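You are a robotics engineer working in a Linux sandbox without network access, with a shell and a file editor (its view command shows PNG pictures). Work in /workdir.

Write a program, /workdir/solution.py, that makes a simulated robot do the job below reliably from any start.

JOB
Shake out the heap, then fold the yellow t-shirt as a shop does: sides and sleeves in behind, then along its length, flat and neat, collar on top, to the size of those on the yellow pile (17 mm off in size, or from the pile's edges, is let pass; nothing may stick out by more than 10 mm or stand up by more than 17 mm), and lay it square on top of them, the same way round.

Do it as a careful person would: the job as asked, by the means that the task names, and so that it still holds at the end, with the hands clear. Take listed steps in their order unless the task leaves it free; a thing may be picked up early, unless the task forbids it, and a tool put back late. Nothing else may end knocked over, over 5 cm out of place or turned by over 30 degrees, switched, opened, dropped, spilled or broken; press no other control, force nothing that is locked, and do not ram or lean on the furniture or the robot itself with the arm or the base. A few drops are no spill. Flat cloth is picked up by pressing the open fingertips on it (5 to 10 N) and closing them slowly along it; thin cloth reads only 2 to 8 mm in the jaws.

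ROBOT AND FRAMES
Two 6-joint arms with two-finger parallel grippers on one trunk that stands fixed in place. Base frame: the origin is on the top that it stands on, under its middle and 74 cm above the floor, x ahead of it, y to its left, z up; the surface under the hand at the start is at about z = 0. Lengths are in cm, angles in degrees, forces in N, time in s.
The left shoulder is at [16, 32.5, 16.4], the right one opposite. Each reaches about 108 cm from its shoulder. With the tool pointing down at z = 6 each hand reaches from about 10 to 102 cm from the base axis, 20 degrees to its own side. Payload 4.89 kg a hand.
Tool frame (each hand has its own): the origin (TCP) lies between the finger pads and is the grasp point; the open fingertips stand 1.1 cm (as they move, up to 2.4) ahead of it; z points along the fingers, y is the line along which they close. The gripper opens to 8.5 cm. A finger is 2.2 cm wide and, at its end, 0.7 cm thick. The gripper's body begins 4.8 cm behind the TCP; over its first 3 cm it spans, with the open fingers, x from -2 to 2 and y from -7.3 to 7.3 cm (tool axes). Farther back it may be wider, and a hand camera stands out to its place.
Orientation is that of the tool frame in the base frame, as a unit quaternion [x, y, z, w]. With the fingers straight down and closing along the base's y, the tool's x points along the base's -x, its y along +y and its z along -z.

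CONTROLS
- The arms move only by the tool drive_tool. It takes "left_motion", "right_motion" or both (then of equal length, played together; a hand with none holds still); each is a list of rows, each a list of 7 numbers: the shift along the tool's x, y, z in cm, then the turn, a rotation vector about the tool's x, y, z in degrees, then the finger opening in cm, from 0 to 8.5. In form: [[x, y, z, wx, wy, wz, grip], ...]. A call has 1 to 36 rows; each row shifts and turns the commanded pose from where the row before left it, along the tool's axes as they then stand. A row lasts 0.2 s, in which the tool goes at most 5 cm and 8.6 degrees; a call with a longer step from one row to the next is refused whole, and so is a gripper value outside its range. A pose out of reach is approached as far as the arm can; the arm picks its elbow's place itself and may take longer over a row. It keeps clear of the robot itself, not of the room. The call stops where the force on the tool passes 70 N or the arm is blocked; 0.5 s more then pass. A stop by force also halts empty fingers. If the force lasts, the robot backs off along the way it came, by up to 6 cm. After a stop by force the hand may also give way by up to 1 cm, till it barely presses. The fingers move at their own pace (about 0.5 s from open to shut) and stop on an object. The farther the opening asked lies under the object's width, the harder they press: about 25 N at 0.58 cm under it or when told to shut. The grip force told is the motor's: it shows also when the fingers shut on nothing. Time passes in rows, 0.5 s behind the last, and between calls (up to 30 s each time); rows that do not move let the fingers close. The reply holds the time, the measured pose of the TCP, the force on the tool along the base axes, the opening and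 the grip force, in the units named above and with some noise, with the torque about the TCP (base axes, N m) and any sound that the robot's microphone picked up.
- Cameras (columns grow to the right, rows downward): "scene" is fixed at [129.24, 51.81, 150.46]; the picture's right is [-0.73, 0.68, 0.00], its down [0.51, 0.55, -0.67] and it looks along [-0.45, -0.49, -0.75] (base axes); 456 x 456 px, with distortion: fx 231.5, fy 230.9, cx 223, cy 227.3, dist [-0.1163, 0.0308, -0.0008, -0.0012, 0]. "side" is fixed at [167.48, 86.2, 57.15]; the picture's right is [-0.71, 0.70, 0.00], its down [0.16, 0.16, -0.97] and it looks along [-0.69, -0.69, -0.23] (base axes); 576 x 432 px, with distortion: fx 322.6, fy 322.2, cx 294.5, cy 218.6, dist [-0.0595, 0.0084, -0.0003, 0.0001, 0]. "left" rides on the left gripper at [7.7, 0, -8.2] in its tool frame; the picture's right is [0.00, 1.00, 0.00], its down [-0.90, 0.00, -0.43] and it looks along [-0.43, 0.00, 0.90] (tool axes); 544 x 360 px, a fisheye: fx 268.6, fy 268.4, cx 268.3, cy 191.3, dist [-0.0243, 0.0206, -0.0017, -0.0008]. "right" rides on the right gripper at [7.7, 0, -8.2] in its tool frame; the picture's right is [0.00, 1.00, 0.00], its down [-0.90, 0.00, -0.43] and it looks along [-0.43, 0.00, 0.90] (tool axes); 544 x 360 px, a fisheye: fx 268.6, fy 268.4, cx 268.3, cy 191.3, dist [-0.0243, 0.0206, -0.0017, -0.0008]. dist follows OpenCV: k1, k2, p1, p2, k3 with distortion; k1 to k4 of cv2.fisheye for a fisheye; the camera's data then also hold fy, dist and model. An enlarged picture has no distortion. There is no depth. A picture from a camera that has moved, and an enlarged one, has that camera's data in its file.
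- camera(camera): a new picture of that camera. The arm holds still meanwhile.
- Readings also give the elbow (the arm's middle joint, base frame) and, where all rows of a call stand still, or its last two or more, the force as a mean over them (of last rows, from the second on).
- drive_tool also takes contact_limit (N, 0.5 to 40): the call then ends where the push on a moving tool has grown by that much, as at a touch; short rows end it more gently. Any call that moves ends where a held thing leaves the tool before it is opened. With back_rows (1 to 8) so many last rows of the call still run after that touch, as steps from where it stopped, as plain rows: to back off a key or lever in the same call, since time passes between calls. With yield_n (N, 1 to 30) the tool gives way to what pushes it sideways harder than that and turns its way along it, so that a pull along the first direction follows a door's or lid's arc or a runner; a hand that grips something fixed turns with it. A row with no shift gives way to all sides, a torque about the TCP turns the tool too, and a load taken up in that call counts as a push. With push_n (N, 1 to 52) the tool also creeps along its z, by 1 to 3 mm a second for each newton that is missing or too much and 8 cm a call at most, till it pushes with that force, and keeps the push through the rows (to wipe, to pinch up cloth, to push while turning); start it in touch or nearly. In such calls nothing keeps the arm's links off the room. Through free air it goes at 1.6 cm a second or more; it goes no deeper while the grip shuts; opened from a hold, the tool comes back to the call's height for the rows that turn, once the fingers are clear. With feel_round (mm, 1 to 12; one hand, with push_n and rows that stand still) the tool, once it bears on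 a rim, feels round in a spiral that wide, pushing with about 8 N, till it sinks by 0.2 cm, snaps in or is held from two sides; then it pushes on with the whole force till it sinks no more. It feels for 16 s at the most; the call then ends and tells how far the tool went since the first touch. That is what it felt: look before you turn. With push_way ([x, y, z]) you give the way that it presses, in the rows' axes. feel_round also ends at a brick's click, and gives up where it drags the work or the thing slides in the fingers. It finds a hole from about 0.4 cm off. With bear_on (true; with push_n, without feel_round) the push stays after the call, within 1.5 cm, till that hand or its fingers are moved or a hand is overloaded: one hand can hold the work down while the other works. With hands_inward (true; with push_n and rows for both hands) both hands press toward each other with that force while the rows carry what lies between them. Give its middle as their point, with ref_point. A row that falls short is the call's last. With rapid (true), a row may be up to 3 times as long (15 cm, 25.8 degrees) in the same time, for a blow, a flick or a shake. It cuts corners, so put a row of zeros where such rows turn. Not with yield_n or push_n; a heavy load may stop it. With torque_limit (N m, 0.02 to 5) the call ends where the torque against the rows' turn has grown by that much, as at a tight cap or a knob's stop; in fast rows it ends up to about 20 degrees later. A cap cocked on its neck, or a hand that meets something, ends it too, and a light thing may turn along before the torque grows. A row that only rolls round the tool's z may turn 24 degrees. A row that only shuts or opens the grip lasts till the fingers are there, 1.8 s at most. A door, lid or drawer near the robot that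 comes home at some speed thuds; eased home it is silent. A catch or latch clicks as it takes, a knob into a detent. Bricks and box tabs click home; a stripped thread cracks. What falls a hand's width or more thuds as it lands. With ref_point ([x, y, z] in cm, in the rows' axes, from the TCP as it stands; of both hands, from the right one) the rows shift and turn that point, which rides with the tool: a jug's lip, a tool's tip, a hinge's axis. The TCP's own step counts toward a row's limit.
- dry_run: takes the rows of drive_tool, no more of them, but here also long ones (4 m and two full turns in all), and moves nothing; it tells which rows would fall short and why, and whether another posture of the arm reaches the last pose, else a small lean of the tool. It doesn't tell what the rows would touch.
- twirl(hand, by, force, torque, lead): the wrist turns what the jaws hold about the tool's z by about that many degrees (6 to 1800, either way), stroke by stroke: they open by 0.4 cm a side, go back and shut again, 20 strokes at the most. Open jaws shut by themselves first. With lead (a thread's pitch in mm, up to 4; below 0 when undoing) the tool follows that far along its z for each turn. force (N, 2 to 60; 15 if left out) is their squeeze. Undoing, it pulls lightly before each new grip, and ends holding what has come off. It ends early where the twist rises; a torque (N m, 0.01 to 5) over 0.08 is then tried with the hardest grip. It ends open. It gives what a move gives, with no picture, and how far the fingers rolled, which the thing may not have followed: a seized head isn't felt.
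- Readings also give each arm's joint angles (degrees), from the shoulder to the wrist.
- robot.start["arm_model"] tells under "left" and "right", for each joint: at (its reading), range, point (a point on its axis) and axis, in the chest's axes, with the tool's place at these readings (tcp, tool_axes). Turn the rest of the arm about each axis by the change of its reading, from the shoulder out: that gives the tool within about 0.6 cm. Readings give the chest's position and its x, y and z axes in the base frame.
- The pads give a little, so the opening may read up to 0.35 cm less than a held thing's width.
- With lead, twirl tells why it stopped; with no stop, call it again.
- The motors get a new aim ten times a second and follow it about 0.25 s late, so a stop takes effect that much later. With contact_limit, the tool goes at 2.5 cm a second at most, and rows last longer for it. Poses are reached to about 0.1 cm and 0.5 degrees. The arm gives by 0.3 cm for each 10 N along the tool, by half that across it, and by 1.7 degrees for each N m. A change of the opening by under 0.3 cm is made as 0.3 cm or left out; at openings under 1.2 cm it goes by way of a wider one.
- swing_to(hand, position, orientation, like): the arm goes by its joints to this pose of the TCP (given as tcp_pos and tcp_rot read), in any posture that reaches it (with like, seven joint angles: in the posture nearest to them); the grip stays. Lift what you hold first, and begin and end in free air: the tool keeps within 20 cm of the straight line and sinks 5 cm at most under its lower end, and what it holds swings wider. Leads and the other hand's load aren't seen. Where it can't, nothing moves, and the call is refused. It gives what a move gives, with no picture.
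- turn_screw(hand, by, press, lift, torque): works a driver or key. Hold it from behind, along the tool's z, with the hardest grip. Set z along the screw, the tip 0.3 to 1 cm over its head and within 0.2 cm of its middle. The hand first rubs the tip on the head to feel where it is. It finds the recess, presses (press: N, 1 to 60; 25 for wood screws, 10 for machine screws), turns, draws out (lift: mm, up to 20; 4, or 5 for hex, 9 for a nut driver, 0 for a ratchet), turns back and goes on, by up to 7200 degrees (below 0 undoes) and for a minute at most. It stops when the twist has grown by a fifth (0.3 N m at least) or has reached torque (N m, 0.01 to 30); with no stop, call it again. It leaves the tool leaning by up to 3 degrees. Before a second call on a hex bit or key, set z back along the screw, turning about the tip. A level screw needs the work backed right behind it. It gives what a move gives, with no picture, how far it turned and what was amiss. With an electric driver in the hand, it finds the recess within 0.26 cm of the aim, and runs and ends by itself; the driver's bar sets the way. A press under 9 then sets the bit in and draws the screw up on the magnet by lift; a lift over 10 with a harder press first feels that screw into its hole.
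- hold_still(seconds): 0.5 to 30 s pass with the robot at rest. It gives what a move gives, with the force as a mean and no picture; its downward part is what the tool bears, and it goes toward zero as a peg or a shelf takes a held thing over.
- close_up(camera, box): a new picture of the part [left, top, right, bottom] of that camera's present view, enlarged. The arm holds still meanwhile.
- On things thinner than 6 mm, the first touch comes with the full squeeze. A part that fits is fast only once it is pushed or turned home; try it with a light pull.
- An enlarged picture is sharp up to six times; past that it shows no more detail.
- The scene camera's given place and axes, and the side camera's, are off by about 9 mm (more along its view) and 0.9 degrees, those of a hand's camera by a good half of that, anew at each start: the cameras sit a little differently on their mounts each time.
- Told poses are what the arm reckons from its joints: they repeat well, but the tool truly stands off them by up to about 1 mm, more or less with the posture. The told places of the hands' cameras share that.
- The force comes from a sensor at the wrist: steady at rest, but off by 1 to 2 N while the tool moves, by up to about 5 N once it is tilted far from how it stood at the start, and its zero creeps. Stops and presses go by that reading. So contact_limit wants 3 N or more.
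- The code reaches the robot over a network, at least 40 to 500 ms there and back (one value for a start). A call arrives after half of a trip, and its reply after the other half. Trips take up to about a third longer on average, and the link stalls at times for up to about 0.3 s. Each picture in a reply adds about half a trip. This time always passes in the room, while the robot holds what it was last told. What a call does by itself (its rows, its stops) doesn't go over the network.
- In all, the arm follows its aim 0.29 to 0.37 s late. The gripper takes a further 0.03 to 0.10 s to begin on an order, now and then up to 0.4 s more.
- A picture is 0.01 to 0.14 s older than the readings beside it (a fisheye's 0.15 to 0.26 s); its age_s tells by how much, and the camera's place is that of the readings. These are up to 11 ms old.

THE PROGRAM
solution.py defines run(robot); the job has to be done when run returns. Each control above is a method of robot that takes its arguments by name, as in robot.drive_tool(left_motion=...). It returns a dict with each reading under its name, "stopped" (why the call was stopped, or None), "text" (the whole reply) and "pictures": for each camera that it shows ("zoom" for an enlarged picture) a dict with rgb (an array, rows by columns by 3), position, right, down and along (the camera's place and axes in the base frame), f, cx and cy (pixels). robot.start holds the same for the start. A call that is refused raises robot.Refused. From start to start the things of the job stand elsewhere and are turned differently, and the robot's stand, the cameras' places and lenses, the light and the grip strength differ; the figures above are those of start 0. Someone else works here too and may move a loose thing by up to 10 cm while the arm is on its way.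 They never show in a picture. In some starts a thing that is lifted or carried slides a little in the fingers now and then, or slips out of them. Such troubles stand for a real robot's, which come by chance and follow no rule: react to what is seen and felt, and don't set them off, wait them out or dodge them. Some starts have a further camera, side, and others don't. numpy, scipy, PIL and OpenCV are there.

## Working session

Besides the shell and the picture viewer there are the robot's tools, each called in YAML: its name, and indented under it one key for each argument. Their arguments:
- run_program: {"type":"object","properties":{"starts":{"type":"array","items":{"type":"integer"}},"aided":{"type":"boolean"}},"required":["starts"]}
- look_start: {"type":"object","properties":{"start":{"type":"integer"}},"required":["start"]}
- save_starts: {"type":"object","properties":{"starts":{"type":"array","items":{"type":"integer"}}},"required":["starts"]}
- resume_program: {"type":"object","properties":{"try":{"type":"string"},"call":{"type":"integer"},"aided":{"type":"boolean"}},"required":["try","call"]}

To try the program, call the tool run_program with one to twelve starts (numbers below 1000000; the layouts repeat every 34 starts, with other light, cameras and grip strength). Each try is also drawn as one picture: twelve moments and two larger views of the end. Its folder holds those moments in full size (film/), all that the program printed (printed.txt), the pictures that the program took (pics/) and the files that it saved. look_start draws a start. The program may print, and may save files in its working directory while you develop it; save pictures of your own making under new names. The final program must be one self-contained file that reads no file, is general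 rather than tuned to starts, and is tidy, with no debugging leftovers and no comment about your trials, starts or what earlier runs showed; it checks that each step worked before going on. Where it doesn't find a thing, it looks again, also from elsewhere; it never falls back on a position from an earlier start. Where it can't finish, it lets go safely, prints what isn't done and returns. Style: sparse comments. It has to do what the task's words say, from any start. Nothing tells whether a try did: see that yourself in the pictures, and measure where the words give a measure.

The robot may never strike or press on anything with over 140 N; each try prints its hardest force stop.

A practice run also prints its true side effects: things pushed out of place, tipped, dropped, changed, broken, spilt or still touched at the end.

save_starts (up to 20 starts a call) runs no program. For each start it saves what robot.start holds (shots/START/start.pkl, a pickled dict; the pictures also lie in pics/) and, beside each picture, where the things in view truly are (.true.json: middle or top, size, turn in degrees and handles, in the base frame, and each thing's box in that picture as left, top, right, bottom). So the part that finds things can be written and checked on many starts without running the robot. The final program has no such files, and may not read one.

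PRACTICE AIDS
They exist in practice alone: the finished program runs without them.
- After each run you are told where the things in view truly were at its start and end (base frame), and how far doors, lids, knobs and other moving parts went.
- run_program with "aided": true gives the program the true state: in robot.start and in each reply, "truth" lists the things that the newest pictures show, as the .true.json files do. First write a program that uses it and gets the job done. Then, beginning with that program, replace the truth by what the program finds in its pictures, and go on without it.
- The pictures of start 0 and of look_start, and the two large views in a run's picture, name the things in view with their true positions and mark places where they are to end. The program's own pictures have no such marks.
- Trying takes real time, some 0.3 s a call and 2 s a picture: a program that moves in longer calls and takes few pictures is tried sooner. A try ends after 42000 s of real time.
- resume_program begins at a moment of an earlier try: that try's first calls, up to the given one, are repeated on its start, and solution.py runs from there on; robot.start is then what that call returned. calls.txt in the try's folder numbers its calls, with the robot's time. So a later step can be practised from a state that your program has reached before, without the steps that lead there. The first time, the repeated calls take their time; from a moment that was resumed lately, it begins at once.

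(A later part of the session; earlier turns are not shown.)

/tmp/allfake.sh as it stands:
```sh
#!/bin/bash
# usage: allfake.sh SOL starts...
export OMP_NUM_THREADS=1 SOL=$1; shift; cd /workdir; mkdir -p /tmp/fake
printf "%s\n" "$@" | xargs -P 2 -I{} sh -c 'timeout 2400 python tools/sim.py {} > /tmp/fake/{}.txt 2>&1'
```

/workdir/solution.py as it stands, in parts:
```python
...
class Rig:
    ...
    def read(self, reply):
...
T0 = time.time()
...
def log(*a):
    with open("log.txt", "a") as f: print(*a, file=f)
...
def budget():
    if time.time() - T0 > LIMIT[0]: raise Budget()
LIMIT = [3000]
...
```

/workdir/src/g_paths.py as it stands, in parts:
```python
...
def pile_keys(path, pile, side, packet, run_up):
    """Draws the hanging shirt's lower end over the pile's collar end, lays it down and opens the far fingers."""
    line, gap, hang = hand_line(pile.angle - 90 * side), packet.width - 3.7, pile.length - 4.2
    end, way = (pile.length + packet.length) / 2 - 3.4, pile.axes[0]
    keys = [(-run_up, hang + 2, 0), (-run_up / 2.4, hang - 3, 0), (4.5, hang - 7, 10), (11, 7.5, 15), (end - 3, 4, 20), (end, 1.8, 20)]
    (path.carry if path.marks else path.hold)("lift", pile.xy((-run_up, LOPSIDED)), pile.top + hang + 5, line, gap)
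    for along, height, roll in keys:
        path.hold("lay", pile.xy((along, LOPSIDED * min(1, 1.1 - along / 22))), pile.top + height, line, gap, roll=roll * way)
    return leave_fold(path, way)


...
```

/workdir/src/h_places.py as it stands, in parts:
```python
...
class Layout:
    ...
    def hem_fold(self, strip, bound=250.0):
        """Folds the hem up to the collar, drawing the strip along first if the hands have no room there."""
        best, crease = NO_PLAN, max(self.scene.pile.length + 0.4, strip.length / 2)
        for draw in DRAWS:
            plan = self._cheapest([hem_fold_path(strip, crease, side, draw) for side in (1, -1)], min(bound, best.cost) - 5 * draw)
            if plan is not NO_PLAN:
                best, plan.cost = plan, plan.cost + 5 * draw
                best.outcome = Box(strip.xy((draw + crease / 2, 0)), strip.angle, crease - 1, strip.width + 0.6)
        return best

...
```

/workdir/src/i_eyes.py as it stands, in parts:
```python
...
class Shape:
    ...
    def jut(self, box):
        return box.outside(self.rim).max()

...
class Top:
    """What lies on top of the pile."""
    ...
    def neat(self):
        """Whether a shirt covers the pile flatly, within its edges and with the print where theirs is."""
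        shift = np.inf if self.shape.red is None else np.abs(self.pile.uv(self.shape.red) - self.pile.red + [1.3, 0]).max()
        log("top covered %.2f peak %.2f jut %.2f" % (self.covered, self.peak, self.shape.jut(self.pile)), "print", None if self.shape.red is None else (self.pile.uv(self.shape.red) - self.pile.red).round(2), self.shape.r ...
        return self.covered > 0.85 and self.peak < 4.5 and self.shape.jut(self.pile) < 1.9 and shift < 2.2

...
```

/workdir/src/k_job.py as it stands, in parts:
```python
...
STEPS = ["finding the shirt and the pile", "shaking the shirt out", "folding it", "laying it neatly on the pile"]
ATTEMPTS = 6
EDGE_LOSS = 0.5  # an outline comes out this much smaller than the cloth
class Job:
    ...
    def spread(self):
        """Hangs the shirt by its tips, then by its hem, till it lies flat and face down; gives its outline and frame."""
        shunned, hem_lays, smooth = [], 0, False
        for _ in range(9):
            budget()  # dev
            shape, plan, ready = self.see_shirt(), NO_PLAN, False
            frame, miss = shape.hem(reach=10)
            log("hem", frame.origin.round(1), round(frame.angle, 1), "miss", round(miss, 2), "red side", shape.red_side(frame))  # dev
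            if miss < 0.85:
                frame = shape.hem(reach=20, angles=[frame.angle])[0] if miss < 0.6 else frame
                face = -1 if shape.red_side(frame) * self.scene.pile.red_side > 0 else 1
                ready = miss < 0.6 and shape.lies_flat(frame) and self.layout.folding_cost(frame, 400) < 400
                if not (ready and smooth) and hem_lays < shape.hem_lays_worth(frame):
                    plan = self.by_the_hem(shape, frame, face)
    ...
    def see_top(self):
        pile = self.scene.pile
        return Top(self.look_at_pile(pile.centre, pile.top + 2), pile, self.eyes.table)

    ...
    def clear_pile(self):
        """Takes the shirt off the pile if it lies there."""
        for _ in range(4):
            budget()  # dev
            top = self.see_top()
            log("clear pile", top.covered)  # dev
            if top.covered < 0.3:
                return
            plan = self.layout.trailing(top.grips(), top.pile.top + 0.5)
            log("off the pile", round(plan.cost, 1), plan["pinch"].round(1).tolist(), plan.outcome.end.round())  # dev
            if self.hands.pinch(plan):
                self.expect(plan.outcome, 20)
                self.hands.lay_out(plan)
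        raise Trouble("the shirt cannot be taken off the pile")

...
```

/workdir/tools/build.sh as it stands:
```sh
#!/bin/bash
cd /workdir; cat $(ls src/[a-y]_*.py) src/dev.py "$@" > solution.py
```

View /workdir/view/g.png

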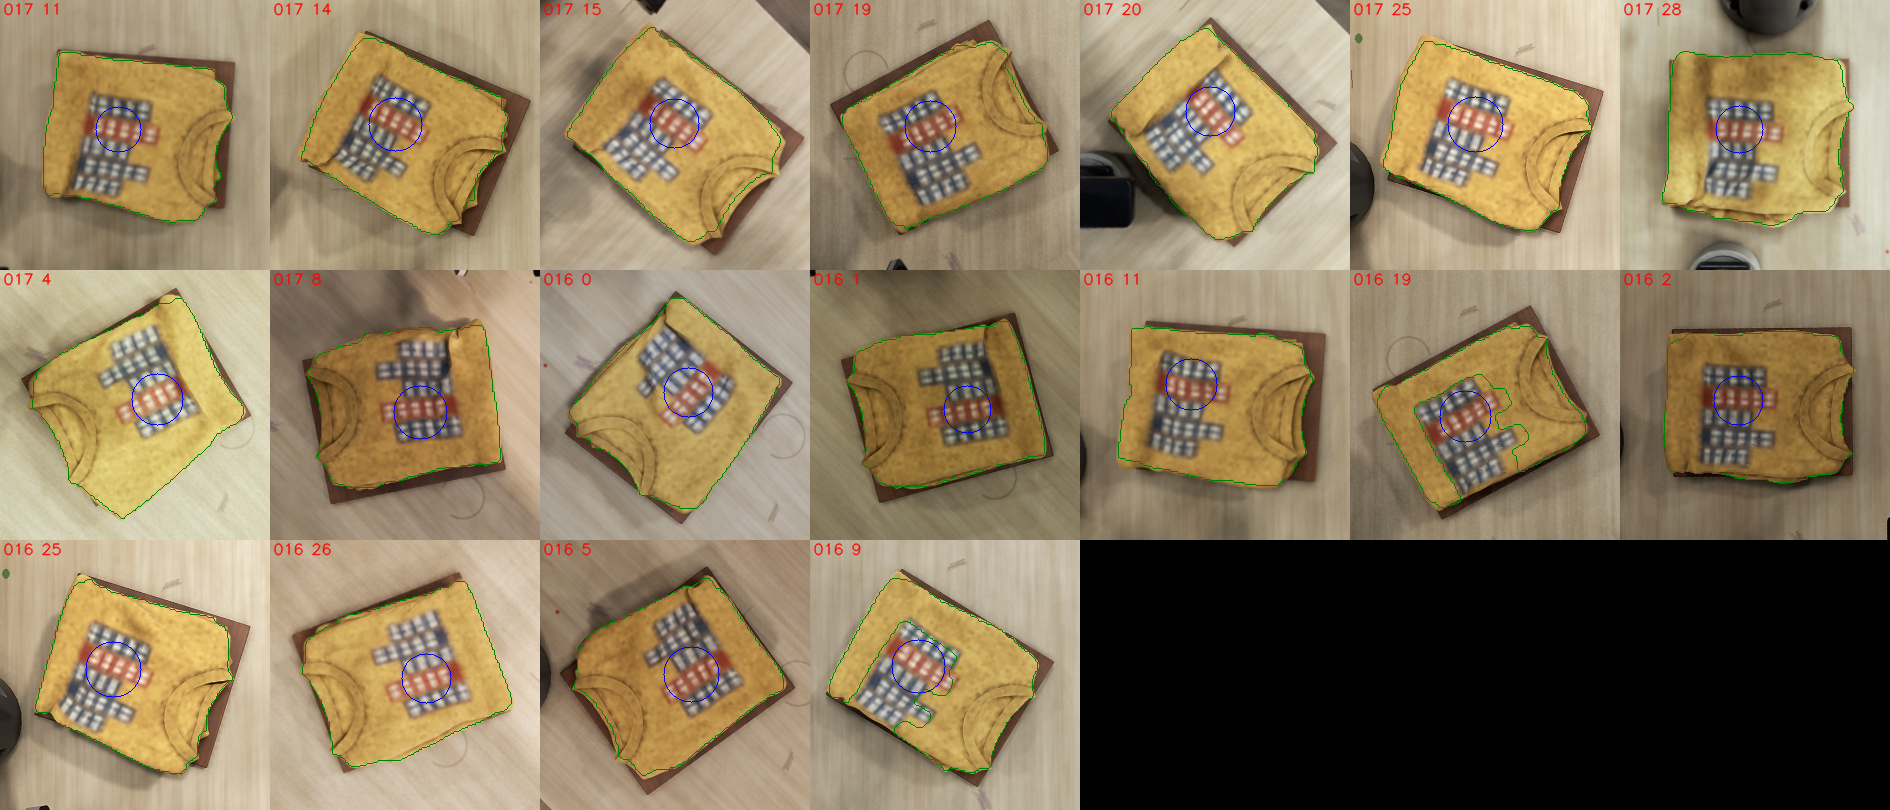

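```bash
cd /workdir; python - <<'E'
def sub(f,a,b):
    s=open(f).read(); assert s.count(a)==1,(f,a,s.count(a)); open(f,'w').write(s.replace(a,b))
sub('src/g_paths.py',"packet.length) / 2 - 3.4, pile.axes[0]","packet.length) / 2 - 3.6, pile.axes[0]")
sub('src/h_places.py',"max(self.scene.pile.length + 0.4, strip.length / 2)","max(self.scene.pile.length + 0.1, strip.length / 2)")
e='src/i_eyes.py'
sub(e,'''        """Whether a shirt covers the pile flatly, within its edges and with the print where theirs is."""
''','''        """Whether a shirt of the pile's size covers it flatly, within its edges and with the print where theirs is."""
        sides = np.sort(cv2.minAreaRect(self.shape.rim.astype(np.float32))[1])
        misfit = max(self.shape.jut(self.pile), *np.abs(sides - [self.pile.width, self.pile.length]))
''')
sub(e,'''self.shape.jut(self.pile)), "print",''','''self.shape.jut(self.pile)), sides.round(1), "print",''')
sub(e,"self.shape.jut(self.pile) < 1.9 and shift < 2.2","misfit < 1.7 and shift < 2.2")
k='src/k_job.py'
sub(k,"ATTEMPTS = 6","ATTEMPTS = 5")
sub(k,'''            budget()  # dev
            top = self.see_top()''','''            top = self.see_top()''')
E
cat > exp/v18.py <<'E'
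LIMIT[0] = 6000
_neat = Top.neat
def _forced(self):
    ok = _neat(self); log("NEAT", ok)
    if time.time() - T0 < 7000:
        LIMIT[0] = 0; return False
    return ok
Top.neat = _forced
E
tools/build.sh; cp solution.py /tmp/sol.py; echo 'LIMIT[0]=1e9' >> /tmp/sol.py; time /tmp/allfake.sh /tmp/sol.py 3 16; tail -n 4 /tmp/fake/3.txt /tmp/fake/16.txt | cut -c1-300
```

```text
==> /tmp/fake/3.txt <==
   placed at [[8.1, 6.9], [8.1, -6.6]]
   FAKE -> done [43.3 19.7] -120.1 face 1.0
top covered 1.00 peak 2.42 jut -0.03 [18.3 22.6] print [-1.28  0.36] [([37.5, 42.3], np.float64(25.5))]
== end 3 done clock 235 awake 51 minroom 3.8 cpu 129

==> /tmp/fake/16.txt <==
   placed at [[8.0, -6.5], [8.0, 6.8]]
   FAKE -> done [15.  -4.9] 0.0 face 1.0
top covered 1.00 peak 2.41 jut -0.10 [18.2 22.6] print [-0.89  0.08] [([33.0, -49.8], np.float64(24.5))]
== end 16 done clock 224 awake 41 minroom 3.8 cpu 133
real	2m13.213s
user	4m17.565s
sys	0m2.007s
```

```bash
cd /workdir; tools/build.sh exp/v18.py; mkdir -p old/src018; cp src/*.py old/src018/; python -c "import ast;ast.parse(open('solution.py').read())"
```

```text
(no output)
```

run_program:
  starts: [37,38,40,41,44,47,56,58,50,55,62,66]
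  aided: true

```text
start 37: the program ran to its end; ended at 407 s after 172 calls; force stops 0; side effects: none; picture: runs/018_start37/film.png
truly, at the start (base frame, cm): yellow t-shirt middle [10.8, 17.6, 3.2], its own corners (two of the hem, then the upper outer ends) [[16.7, 12.3, 0.1], [11.0, 16.8, 0.1], [14.3, 28.0, 0.1], [9.2, 8.3, 0.1]], the middle of its top edge [6.5, 25.1, 0.5], 20% lying open; folded yellow t-shirt middle [34.2, 44.1, 3.9], turned 33.0 degrees; folded yellow t-shirt middle [35.0, 44.7, 1.8], turned 31.0 degrees; stock board middle [34.5, 44.2, 0.4], turned 32.0 degrees
truly, at the end (base frame, cm): yellow t-shirt middle [43.4, 0.5, 1.6], its own corners (two of the hem, then the upper outer ends) [[33.0, -16.5, 0.8], [27.9, -4.7, 0.4], [35.6, 4.9, 1.5], [41.3, -6.6, 3.1]], the middle of its top edge [44.2, 7.7, 2.2], 36% lying open; folded yellow t-shirt middle [34.2, 44.1, 3.9], turned 33.0 degrees; folded yellow t-shirt middle [35.0, 44.7, 1.8], turned 31.0 degrees; stock board middle [34.5, 44.3, 0.4], turned 32.0 degrees
truly, parts that move: brown carton back bottom flap turns from 90 (shut) to 0 (open) degrees: 0 at the start, 0 to 0 on the way, 0 at the end; brown carton left bottom flap turns from 90 (shut) to 0 (open) degrees: 0 at the start, 0 to 0 on the way, 0 at the end; brown carton right bottom flap turns from 90 (shut) to 0 (open) degrees: -0 at the start, -0 to -0 on the way, -0 at the end
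Beginning again: the shirt does not lie neatly on the pile

start 38: the program ran to its end; ended at 420 s after 172 calls; force stops 0; side effects: none; picture: runs/018_start38/film.png
truly, at the start (base frame, cm): yellow t-shirt middle [10.8, 17.6, 3.2], its own corners (two of the hem, then the upper outer ends) [[16.7, 12.3, 0.1], [11.0, 16.8, 0.1], [14.3, 28.0, 0.1], [9.2, 8.3, 0.1]], the middle of its top edge [6.5, 25.1, 0.5], 20% lying open; folded yellow t-shirt middle [34.4, 38.4, 3.9], turned 60.0 degrees; folded yellow t-shirt middle [34.2, 38.7, 1.8], turned 59.0 degrees; stock board middle [34.6, 38.7, 0.4], turned 60.0 degrees
truly, at the end (base frame, cm): yellow t-shirt middle [26.9, -3.8, 0.8], its own corners (two of the hem, then the upper outer ends) [[19.6, -23.6, 2.6], [15.2, -21.7, 1.9], [33.5, 5.2, 2.4], [29.5, 6.0, 0.8]], the middle of its top edge [37.6, 12.9, 0.6], 51% lying open; folded yellow t-shirt middle [34.4, 38.4, 3.9], turned 60.0 degrees; folded yellow t-shirt middle [34.2, 38.7, 1.8], turned 59.0 degrees; stock board middle [34.6, 38.7, 0.4], turned 60.0 degrees; brown carton left bottom flap middle [8.3, -14.7, -18.7], turned to 0.0 degrees (shut 90.0, open 0.0); brown carton left wall middle [2.5, -8.8, -18.7], turned to 2.0 degrees (shut 90.0, open 0.0); yellow glazed pot middle [49.1, 26.5, -16.8], turned 45.0 degrees; gift tag box middle [-6.0, -24.4, -17.7], turned 48.0 degrees; brown carton back bottom flap middle [20.6, -2.9, -18.4], turned to 0.0 degrees (shut 90.0, open 0.0); brown carton back wall middle [14.5, 3.2, -18.4], turned to 178.0 degrees (shut 90.0, open 0.0); order tray middle [-11.0, -22.3, -18.9], turned 45.0 degrees; fern stamp box middle [-17.7, -22.6, -17.3], turned 48.0 degrees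; gift tray middle [49.2, 38.5, -18.5], turned 45.0 degrees
truly, parts that move: brown carton back wall turns from 90 (shut) to 0 (open) degrees: 178 at the start, 178 to 178 on the way, 178 at the end; brown carton back bottom flap turns from 90 (shut) to 0 (open) degrees: 0 at the start, 0 to 0 on the way, 0 at the end; brown carton left wall turns from 90 (shut) to 0 (open) degrees: 2 at the start, 2 to 2 on the way, 2 at the end; brown carton left bottom flap turns from 90 (shut) to 0 (open) degrees: 0 at the start, 0 to 0 on the way, 0 at the end
Beginning again: the shirt is not folded to size

start 40: the program ran to its end; ended at 403 s after 150 calls; force stops 0; side effects: none; picture: runs/018_start40/film.png
truly, at the start (base frame, cm): yellow t-shirt middle [10.8, 17.6, 3.2], its own corners (two of the hem, then the upper outer ends) [[16.7, 12.3, 0.1], [11.0, 16.8, 0.1], [14.3, 28.0, 0.1], [9.2, 8.3, 0.1]], the middle of its top edge [6.5, 25.1, 0.5], 20% lying open; folded yellow t-shirt middle [34.6, 43.2, 3.9], turned 31.0 degrees; folded yellow t-shirt middle [35.3, 43.8, 1.8], turned 30.0 degrees; stock board middle [34.8, 43.4, 0.4], turned 31.0 degrees
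truly, at the end (base frame, cm): yellow t-shirt middle [33.5, -3.5, 0.4], its own corners (two of the hem, then the upper outer ends) [[10.4, 10.7, 0.2], [38.3, 22.8, 0.2], [57.0, -4.3, 0.9], [35.9, -12.3, 1.7]], the middle of its top edge [38.7, -22.2, 0.2], 84% lying open; brown carton back bottom flap middle [20.6, -2.9, -18.4], turned to 0.0 degrees (shut 90.0, open 0.0); brown carton left bottom flap middle [8.3, -14.7, -18.7], turned to 0.0 degrees (shut 90.0, open 0.0); fern print tea towel middle [-30.9, -0.5, 2.9], its own corners [[-25.5, -10.5, 0.1], [-24.1, 1.7, 0.1], [-29.0, 6.2, 0.1], [-36.1, -8.0, 0.1]], 22% lying open; hand wheel middle [21.0, 1.2, -33.5], turned 45.0 degrees; fittings tray middle [10.8, 0.2, -34.7], turned 45.0 degrees; folded yellow t-shirt middle [33.9, 44.5, 3.9], turned 34.0 degrees; stock board middle [34.8, 43.4, 0.4], turned 31.0 degrees; folded yellow t-shirt middle [34.9, 44.8, 1.8], turned 32.0 degrees
truly, parts that move: brown carton back bottom flap turns from 90 (shut) to 0 (open) degrees: 0 at the start, 0 to 0 on the way, 0 at the end; brown carton left bottom flap turns from 90 (shut) to 0 (open) degrees: 0 at the start, 0 to 0 on the way, 0 at the end
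Beginning again: the hem is out of reach

start 41: the program ran to its end; ended at 420 s after 153 calls; force stops 0; side effects: none; picture: runs/018_start41/film.png
truly, at the start (base frame, cm): yellow t-shirt middle [10.8, 17.6, 3.2], its own corners (two of the hem, then the upper outer ends) [[16.7, 12.3, 0.1], [11.0, 16.8, 0.1], [14.3, 28.0, 0.1], [9.2, 8.3, 0.1]], the middle of its top edge [6.5, 25.1, 0.5], 20% lying open; folded yellow t-shirt middle [41.6, 36.9, 3.9], turned 33.0 degrees; folded yellow t-shirt middle [42.3, 37.5, 1.8], turned 31.0 degrees; stock board middle [41.8, 37.1, 0.4], turned 32.0 degrees
truly, at the end (base frame, cm): yellow t-shirt middle [46.1, 3.6, 1.8], its own corners (two of the hem, then the upper outer ends) [[27.5, -6.6, 0.9], [34.4, -4.6, 0.2], [51.5, 7.7, 1.9], [40.2, 2.6, 0.2]], the middle of its top edge [47.9, 9.4, 1.4], 30% lying open; folded yellow t-shirt middle [41.6, 36.9, 3.9], turned 33.0 degrees; folded yellow t-shirt middle [42.3, 37.5, 1.8], turned 31.0 degrees; stock board middle [41.8, 37.1, 0.4], turned 32.0 degrees
Beginning again: the shirt does not lie neatly on the pile

start 44: the program ran to its end; ended at 423 s after 133 calls; force stops 0; side effects: none; picture: runs/018_start44/film.png
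truly, at the start (base frame, cm): yellow t-shirt middle [10.8, 17.6, 3.2], its own corners (two of the hem, then the upper outer ends) [[16.7, 12.3, 0.1], [11.0, 16.8, 0.1], [14.3, 28.0, 0.1], [9.2, 8.3, 0.1]], the middle of its top edge [6.5, 25.1, 0.5], 20% lying open; folded yellow t-shirt middle [42.1, 32.1, 3.9], turned 47.0 degrees; folded yellow t-shirt middle [42.2, 32.7, 1.8], turned 46.0 degrees; stock board middle [42.3, 32.4, 0.4], turned 46.0 degrees
truly, at the end (base frame, cm): yellow t-shirt middle [35.9, 11.1, 0.6], its own corners (two of the hem, then the upper outer ends) [[45.3, -11.6, 0.2], [14.8, -4.7, 0.3], [15.1, 27.1, 0.7], [61.7, 13.7, 0.3]], the middle of its top edge [36.3, 11.6, 0.6], 72% lying open; folded yellow t-shirt middle [42.1, 32.1, 3.9], turned 47.0 degrees; folded yellow t-shirt middle [42.2, 32.7, 1.8], turned 46.0 degrees; stock board middle [42.3, 32.4, 0.4], turned 46.0 degrees; green glazed pot middle [56.9, 34.3, -16.8], turned 45.0 degrees; gift tray middle [49.2, 38.5, -18.5], turned 45.0 degrees; brown carton back bottom flap middle [20.6, -2.9, -18.4], turned to 0.0 degrees (shut 90.0, open 0.0); white glazed pot middle [44.9, 46.3, -16.8], turned 45.0 degrees
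truly, parts that move: brown carton back bottom flap turns from 90 (shut) to 0 (open) degrees: 0 at the start, 0 to 0 on the way, 0 at the end

start 47: the program ran to its end; ended at 430 s after 177 calls; force stops 0; side effects: none; picture: runs/018_start47/film.png
truly, at the start (base frame, cm): yellow t-shirt middle [10.8, 17.6, 3.2], its own corners (two of the hem, then the upper outer ends) [[16.7, 12.3, 0.1], [11.0, 16.8, 0.1], [14.3, 28.0, 0.1], [9.2, 8.3, 0.1]], the middle of its top edge [6.5, 25.1, 0.5], 20% lying open; folded yellow t-shirt middle [34.6, 37.9, 3.9], turned 31.0 degrees; folded yellow t-shirt middle [35.2, 38.4, 1.8], turned 29.0 degrees; stock board middle [34.8, 38.1, 0.4], turned 30.0 degrees
truly, at the end (base frame, cm): yellow t-shirt middle [46.6, 2.7, 1.6], its own corners (two of the hem, then the upper outer ends) [[31.2, -5.5, 1.8], [38.5, -10.4, 0.2], [37.4, 5.4, 0.8], [49.6, 8.3, 1.8]], the middle of its top edge [45.6, 12.4, 5.2], 29% lying open; folded yellow t-shirt middle [34.6, 37.9, 3.9], turned 31.0 degrees; folded yellow t-shirt middle [35.2, 38.4, 1.8], turned 29.0 degrees; stock board middle [34.8, 38.1, 0.4], turned 30.0 degrees; green glazed pot middle [56.9, 34.3, -16.8], turned 45.0 degrees
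Beginning again: the shirt does not lie neatly on the pile

start 56: the program ran to its end; ended at 327 s after 102 calls; force stops 0; side effects: none; picture: runs/018_start56/film.png
truly, at the start (base frame, cm): yellow t-shirt middle [10.8, 17.6, 3.2], its own corners (two of the hem, then the upper outer ends) [[16.7, 12.3, 0.1], [11.0, 16.8, 0.1], [14.3, 28.0, 0.1], [9.2, 8.3, 0.1]], the middle of its top edge [6.5, 25.1, 0.5], 20% lying open; folded yellow t-shirt middle [35.5, 41.9, 3.9], turned 49.0 degrees; folded yellow t-shirt middle [35.4, 42.4, 1.8], turned 47.0 degrees; stock board middle [35.7, 42.1, 0.4], turned 48.0 degrees; white glazed pot middle [44.9, 46.3, -16.8], turned 45.0 degrees
truly, at the end (base frame, cm): yellow t-shirt middle [36.2, 1.6, 0.5], its own corners (two of the hem, then the upper outer ends) [[11.2, -10.1, 0.2], [36.9, -24.3, 1.0], [61.1, -1.3, 0.6], [24.7, 20.8, 1.2]], the middle of its top edge [46.9, 18.4, 0.2], 94% lying open; brown carton left bottom flap middle [8.3, -14.7, -18.7], turned to 0.0 degrees (shut 90.0, open 0.0); brown carton back bottom flap middle [20.6, -2.9, -18.4], turned to 0.0 degrees (shut 90.0, open 0.0); brown carton left wall middle [2.5, -8.8, -18.7], turned to 2.0 degrees (shut 90.0, open 0.0); brown carton back wall middle [14.5, 3.2, -18.4], turned to 178.0 degrees (shut 90.0, open 0.0); brown carton back top flap middle [8.4, 9.3, -18.4], turned to 0.0 degrees (shut 90.0, open 0.0); gift tag box middle [-6.0, -24.4, -17.7], turned 48.0 degrees; pastel box middle [-11.0, -15.9, -18.0], turned 48.0 degrees; order tray middle [-11.0, -22.3, -18.9], turned 45.0 degrees; felt pad middle [12.9, -7.6, -34.0], turned 45.0 degrees; fittings tray middle [10.8, 0.2, -34.7], turned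 45.0 degrees
truly, parts that move: brown carton back top flap turns from 90 (shut) to 0 (open) degrees: 0 at the start, 0 to 0 on the way, 0 at the end; brown carton back wall turns from 90 (shut) to 0 (open) degrees: 178 at the start, 178 to 178 on the way, 178 at the end; brown carton back bottom flap turns from 90 (shut) to 0 (open) degrees: 0 at the start, 0 to 0 on the way, 0 at the end; brown carton left wall turns from 90 (shut) to 0 (open) degrees: 2 at the start, 2 to 2 on the way, 2 at the end; brown carton left bottom flap turns from 90 (shut) to 0 (open) degrees: 0 at the start, 0 to 0 on the way, 0 at the end

start 58: the program ran to its end; ended at 441 s after 174 calls; force stops 0; side effects: none; picture: runs/018_start58/film.png
truly, at the start (base frame, cm): yellow t-shirt middle [10.8, 17.6, 3.2], its own corners (two of the hem, then the upper outer ends) [[16.7, 12.3, 0.1], [11.0, 16.8, 0.1], [14.3, 28.0, 0.1], [9.2, 8.3, 0.1]], the middle of its top edge [6.5, 25.1, 0.5], 20% lying open; folded yellow t-shirt middle [38.3, 40.6, 3.9], turned 20.0 degrees; folded yellow t-shirt middle [38.6, 40.4, 1.8], turned 19.0 degrees; stock board middle [38.6, 40.7, 0.4], turned 19.0 degrees; white glazed pot middle [44.9, 46.3, -16.8], turned 45.0 degrees
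truly, at the end (base frame, cm): yellow t-shirt middle [44.5, 2.5, 1.7], its own corners (two of the hem, then the upper outer ends) [[29.0, -6.5, 1.6], [32.2, -10.3, 0.2], [34.8, 5.7, 0.3], [49.6, 7.9, 1.3]], the middle of its top edge [45.0, 9.6, 1.9], 31% lying open; folded yellow t-shirt middle [38.7, 40.5, 3.9], turned 24.0 degrees; folded yellow t-shirt middle [38.5, 40.4, 1.8], turned 19.0 degrees; stock board middle [38.6, 40.7, 0.4], turned 19.0 degrees; yellow glazed pot middle [49.1, 26.5, -16.8], turned 45.0 degrees; green glazed pot middle [56.9, 34.3, -16.8], turned 45.0 degrees
Beginning again: the shirt does not lie neatly on the pile

start 50: the program ran to its end; ended at 443 s after 156 calls; force stops 0; side effects: none; picture: runs/018_start50/film.png
truly, at the start (base frame, cm): yellow t-shirt middle [34.8, -10.1, 3.2], its own corners (two of the hem, then the upper outer ends) [[26.9, -10.5, 0.1], [34.1, -9.6, 0.1], [39.7, -19.9, 0.1], [29.3, -2.4, 0.1]], the middle of its top edge [43.2, -12.3, 0.5], 20% lying open; folded yellow t-shirt middle [37.0, -49.7, 3.9], turned -111.0 degrees; folded yellow t-shirt middle [36.7, -50.0, 1.8], turned -112.0 degrees; stock board middle [36.9, -50.0, 0.4], turned -112.0 degrees; fern print tea towel middle [51.4, 32.2, 2.9], its own corners [[40.6, 35.4, 0.1], [48.2, 25.8, 0.1], [54.9, 26.1, 0.1], [49.9, 41.2, 0.1]], 22% lying open
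truly, at the end (base frame, cm): yellow t-shirt middle [37.0, -19.4, 1.6], its own corners (two of the hem, then the upper outer ends) [[26.7, -5.3, 0.7], [23.6, -10.3, 0.1], [39.8, -8.3, 0.8], [44.4, -24.7, 1.2]], the middle of its top edge [48.1, -18.3, 0.6], 33% lying open; folded yellow t-shirt middle [37.0, -49.7, 3.9], turned -111.0 degrees; folded yellow t-shirt middle [36.7, -50.0, 1.8], turned -112.0 degrees; stock board middle [36.9, -49.9, 0.4], turned -112.0 degrees; fern print tea towel middle [51.4, 32.2, 2.9], its own corners [[40.6, 35.4, 0.1], [48.2, 25.8, 0.1], [54.9, 26.1, 0.1], [49.9, 41.2, 0.1]], 22% lying open
Beginning again: the shirt does not lie neatly on the pile

start 55: the program ran to its end; ended at 420 s after 172 calls; force stops 0; side effects: none; picture: runs/018_start55/film.png
truly, at the start (base frame, cm): yellow t-shirt middle [44.2, -11.9, 3.2], its own corners (two of the hem, then the upper outer ends) [[52.1, -11.5, 0.1], [44.9, -12.4, 0.1], [39.3, -2.1, 0.1], [49.7, -19.6, 0.1]], the middle of its top edge [35.8, -9.7, 0.5], 21% lying open; folded yellow t-shirt middle [42.7, -46.8, 3.9], turned -71.0 degrees; folded yellow t-shirt middle [43.1, -47.1, 1.8], turned -72.0 degrees; stock board middle [42.8, -47.1, 0.4], turned -71.0 degrees; fern print tea towel middle [61.4, 32.2, 2.9], its own corners [[50.6, 35.4, 0.1], [58.2, 25.8, 0.1], [64.9, 26.1, 0.1], [59.9, 41.2, 0.1]], 22% lying open
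truly, at the end (base frame, cm): yellow t-shirt middle [51.1, 1.4, 1.6], its own corners (two of the hem, then the upper outer ends) [[35.4, -1.5, 0.2], [30.2, -1.6, 2.3], [48.7, -6.1, 0.7], [61.1, 0.3, 2.1]], the middle of its top edge [57.3, 1.5, 0.8], 31% lying open; folded yellow t-shirt middle [42.7, -46.8, 3.9], turned -71.0 degrees; fern print tea towel middle [61.4, 32.2, 2.9], its own corners [[50.6, 35.4, 0.1], [58.2, 25.8, 0.1], [64.9, 26.1, 0.1], [59.9, 41.2, 0.1]], 22% lying open; folded yellow t-shirt middle [43.1, -47.2, 1.8], turned -72.0 degrees; stock board middle [42.8, -47.1, 0.4], turned -71.0 degrees
Beginning again: the shirt does not lie neatly on the pile

start 62: the program ran to its end; ended at 419 s after 129 calls; force stops 0; side effects: none; picture: runs/018_start62/film.png
truly, at the start (base frame, cm): yellow t-shirt middle [14.8, 9.9, 3.2], its own corners (two of the hem, then the upper outer ends) [[6.9, 9.5, 0.1], [14.1, 10.4, 0.1], [19.7, 0.1, 0.1], [9.3, 17.6, 0.1]], the middle of its top edge [23.2, 7.7, 0.5], 20% lying open; fern print tea towel middle [31.4, 52.2, 2.9], its own corners [[20.6, 55.4, 0.1], [28.2, 45.8, 0.1], [34.9, 46.1, 0.1], [29.9, 61.2, 0.1]], 22% lying open
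truly, at the end (base frame, cm): yellow t-shirt middle [21.8, 10.9, 0.7], its own corners (two of the hem, then the upper outer ends) [[45.7, -1.4, 0.1], [17.9, -16.6, 1.1], [0.0, 9.8, 0.1], [28.8, 27.8, 0.1]], the middle of its top edge [12.4, 25.6, 2.2], 86% lying open; folded yellow t-shirt middle [4.8, -20.1, 3.9], turned -90.0 degrees; folded yellow t-shirt middle [4.9, -20.6, 1.8], turned -91.0 degrees; stock board middle [4.8, -20.4, 0.4], turned -90.0 degrees; blue glazed pot middle [11.0, -23.5, -16.8], turned -90.0 degrees; white glazed pot middle [11.0, -34.5, -16.8], turned -90.0 degrees; red glazed pot middle [2.5, -29.0, -16.8], turned -90.0 degrees; gift tray middle [2.5, -32.0, -18.5], turned -90.0 degrees; yellow glazed pot middle [-6.0, -23.5, -16.8], turned -90.0 degrees; green glazed pot middle [-6.0, -34.5, -16.8], turned -90.0 degrees; red upper floor piece middle [21.0, -12.6, -32.9], turned -91.0 degrees; gable roof piece middle [21.0, -22.5, -33.2], turned -89.0 degrees; yellow upper floor piece middle [29.0, -22.5, -32.9], turned -88.0 degrees; red ground floor piece middle [21.0, -4.3, -32.6], turned -90.0 degrees; teal upper floor piece middle [37.0, -12.6, -32.9], turned -93.0 degrees
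truly, parts that move: brown carton back top flap turns from 90 (shut) to 0 (open) degrees: 0 at the start, 0 to 0 on the way, 0 at the end; brown carton back wall turns from 90 (shut) to 0 (open) degrees: 178 at the start, 178 to 178 on the way, 178 at the end; brown carton back bottom flap turns from 90 (shut) to 0 (open) degrees: 0 at the start, 0 to 0 on the way, 0 at the end; brown carton left wall turns from 90 (shut) to 0 (open) degrees: 2 at the start, 2 to 2 on the way, 2 at the end; brown carton left bottom flap turns from 90 (shut) to 0 (open) degrees: 0 at the start, 0 to 0 on the way, 0 at the end

start 66: the program ran to its end; ended at 477 s after 158 calls; force stops 0; side effects: none; picture: runs/018_start66/film.png
truly, at the start (base frame, cm): yellow t-shirt middle [14.8, 9.9, 3.2], its own corners (two of the hem, then the upper outer ends) [[6.9, 9.5, 0.1], [14.1, 10.4, 0.1], [19.7, 0.1, 0.1], [9.3, 17.6, 0.1]], the middle of its top edge [23.2, 7.7, 0.5], 20% lying open; fern print tea towel middle [31.4, 52.2, 2.9], its own corners [[20.6, 55.4, 0.1], [28.2, 45.8, 0.1], [34.9, 46.1, 0.1], [29.9, 61.2, 0.1]], 22% lying open
truly, at the end (base frame, cm): yellow t-shirt middle [-11.0, 21.3, 2.1], its own corners (two of the hem, then the upper outer ends) [[3.2, 29.4, 0.7], [0.9, 19.2, 0.2], [-4.6, 13.4, 0.8], [-3.4, 26.1, 4.1]], the middle of its top edge [-14.6, 19.1, 2.6], 30% lying open; folded yellow t-shirt middle [10.7, -20.0, 3.9], turned -109.0 degrees; folded yellow t-shirt middle [10.5, -20.5, 1.8], turned -111.0 degrees; stock board middle [10.6, -20.3, 0.4], turned -110.0 degrees
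truly, parts that move: brown carton front top flap turns from 90 (shut) to 0 (open) degrees: 0 at the start, 0 to 0 on the way, 0 at the end; brown carton right top flap turns from 90 (shut) to 0 (open) degrees: -0 at the start, -0 to -0 on the way, -0 at the end
Beginning again: the shirt does not lie neatly on the pile
```

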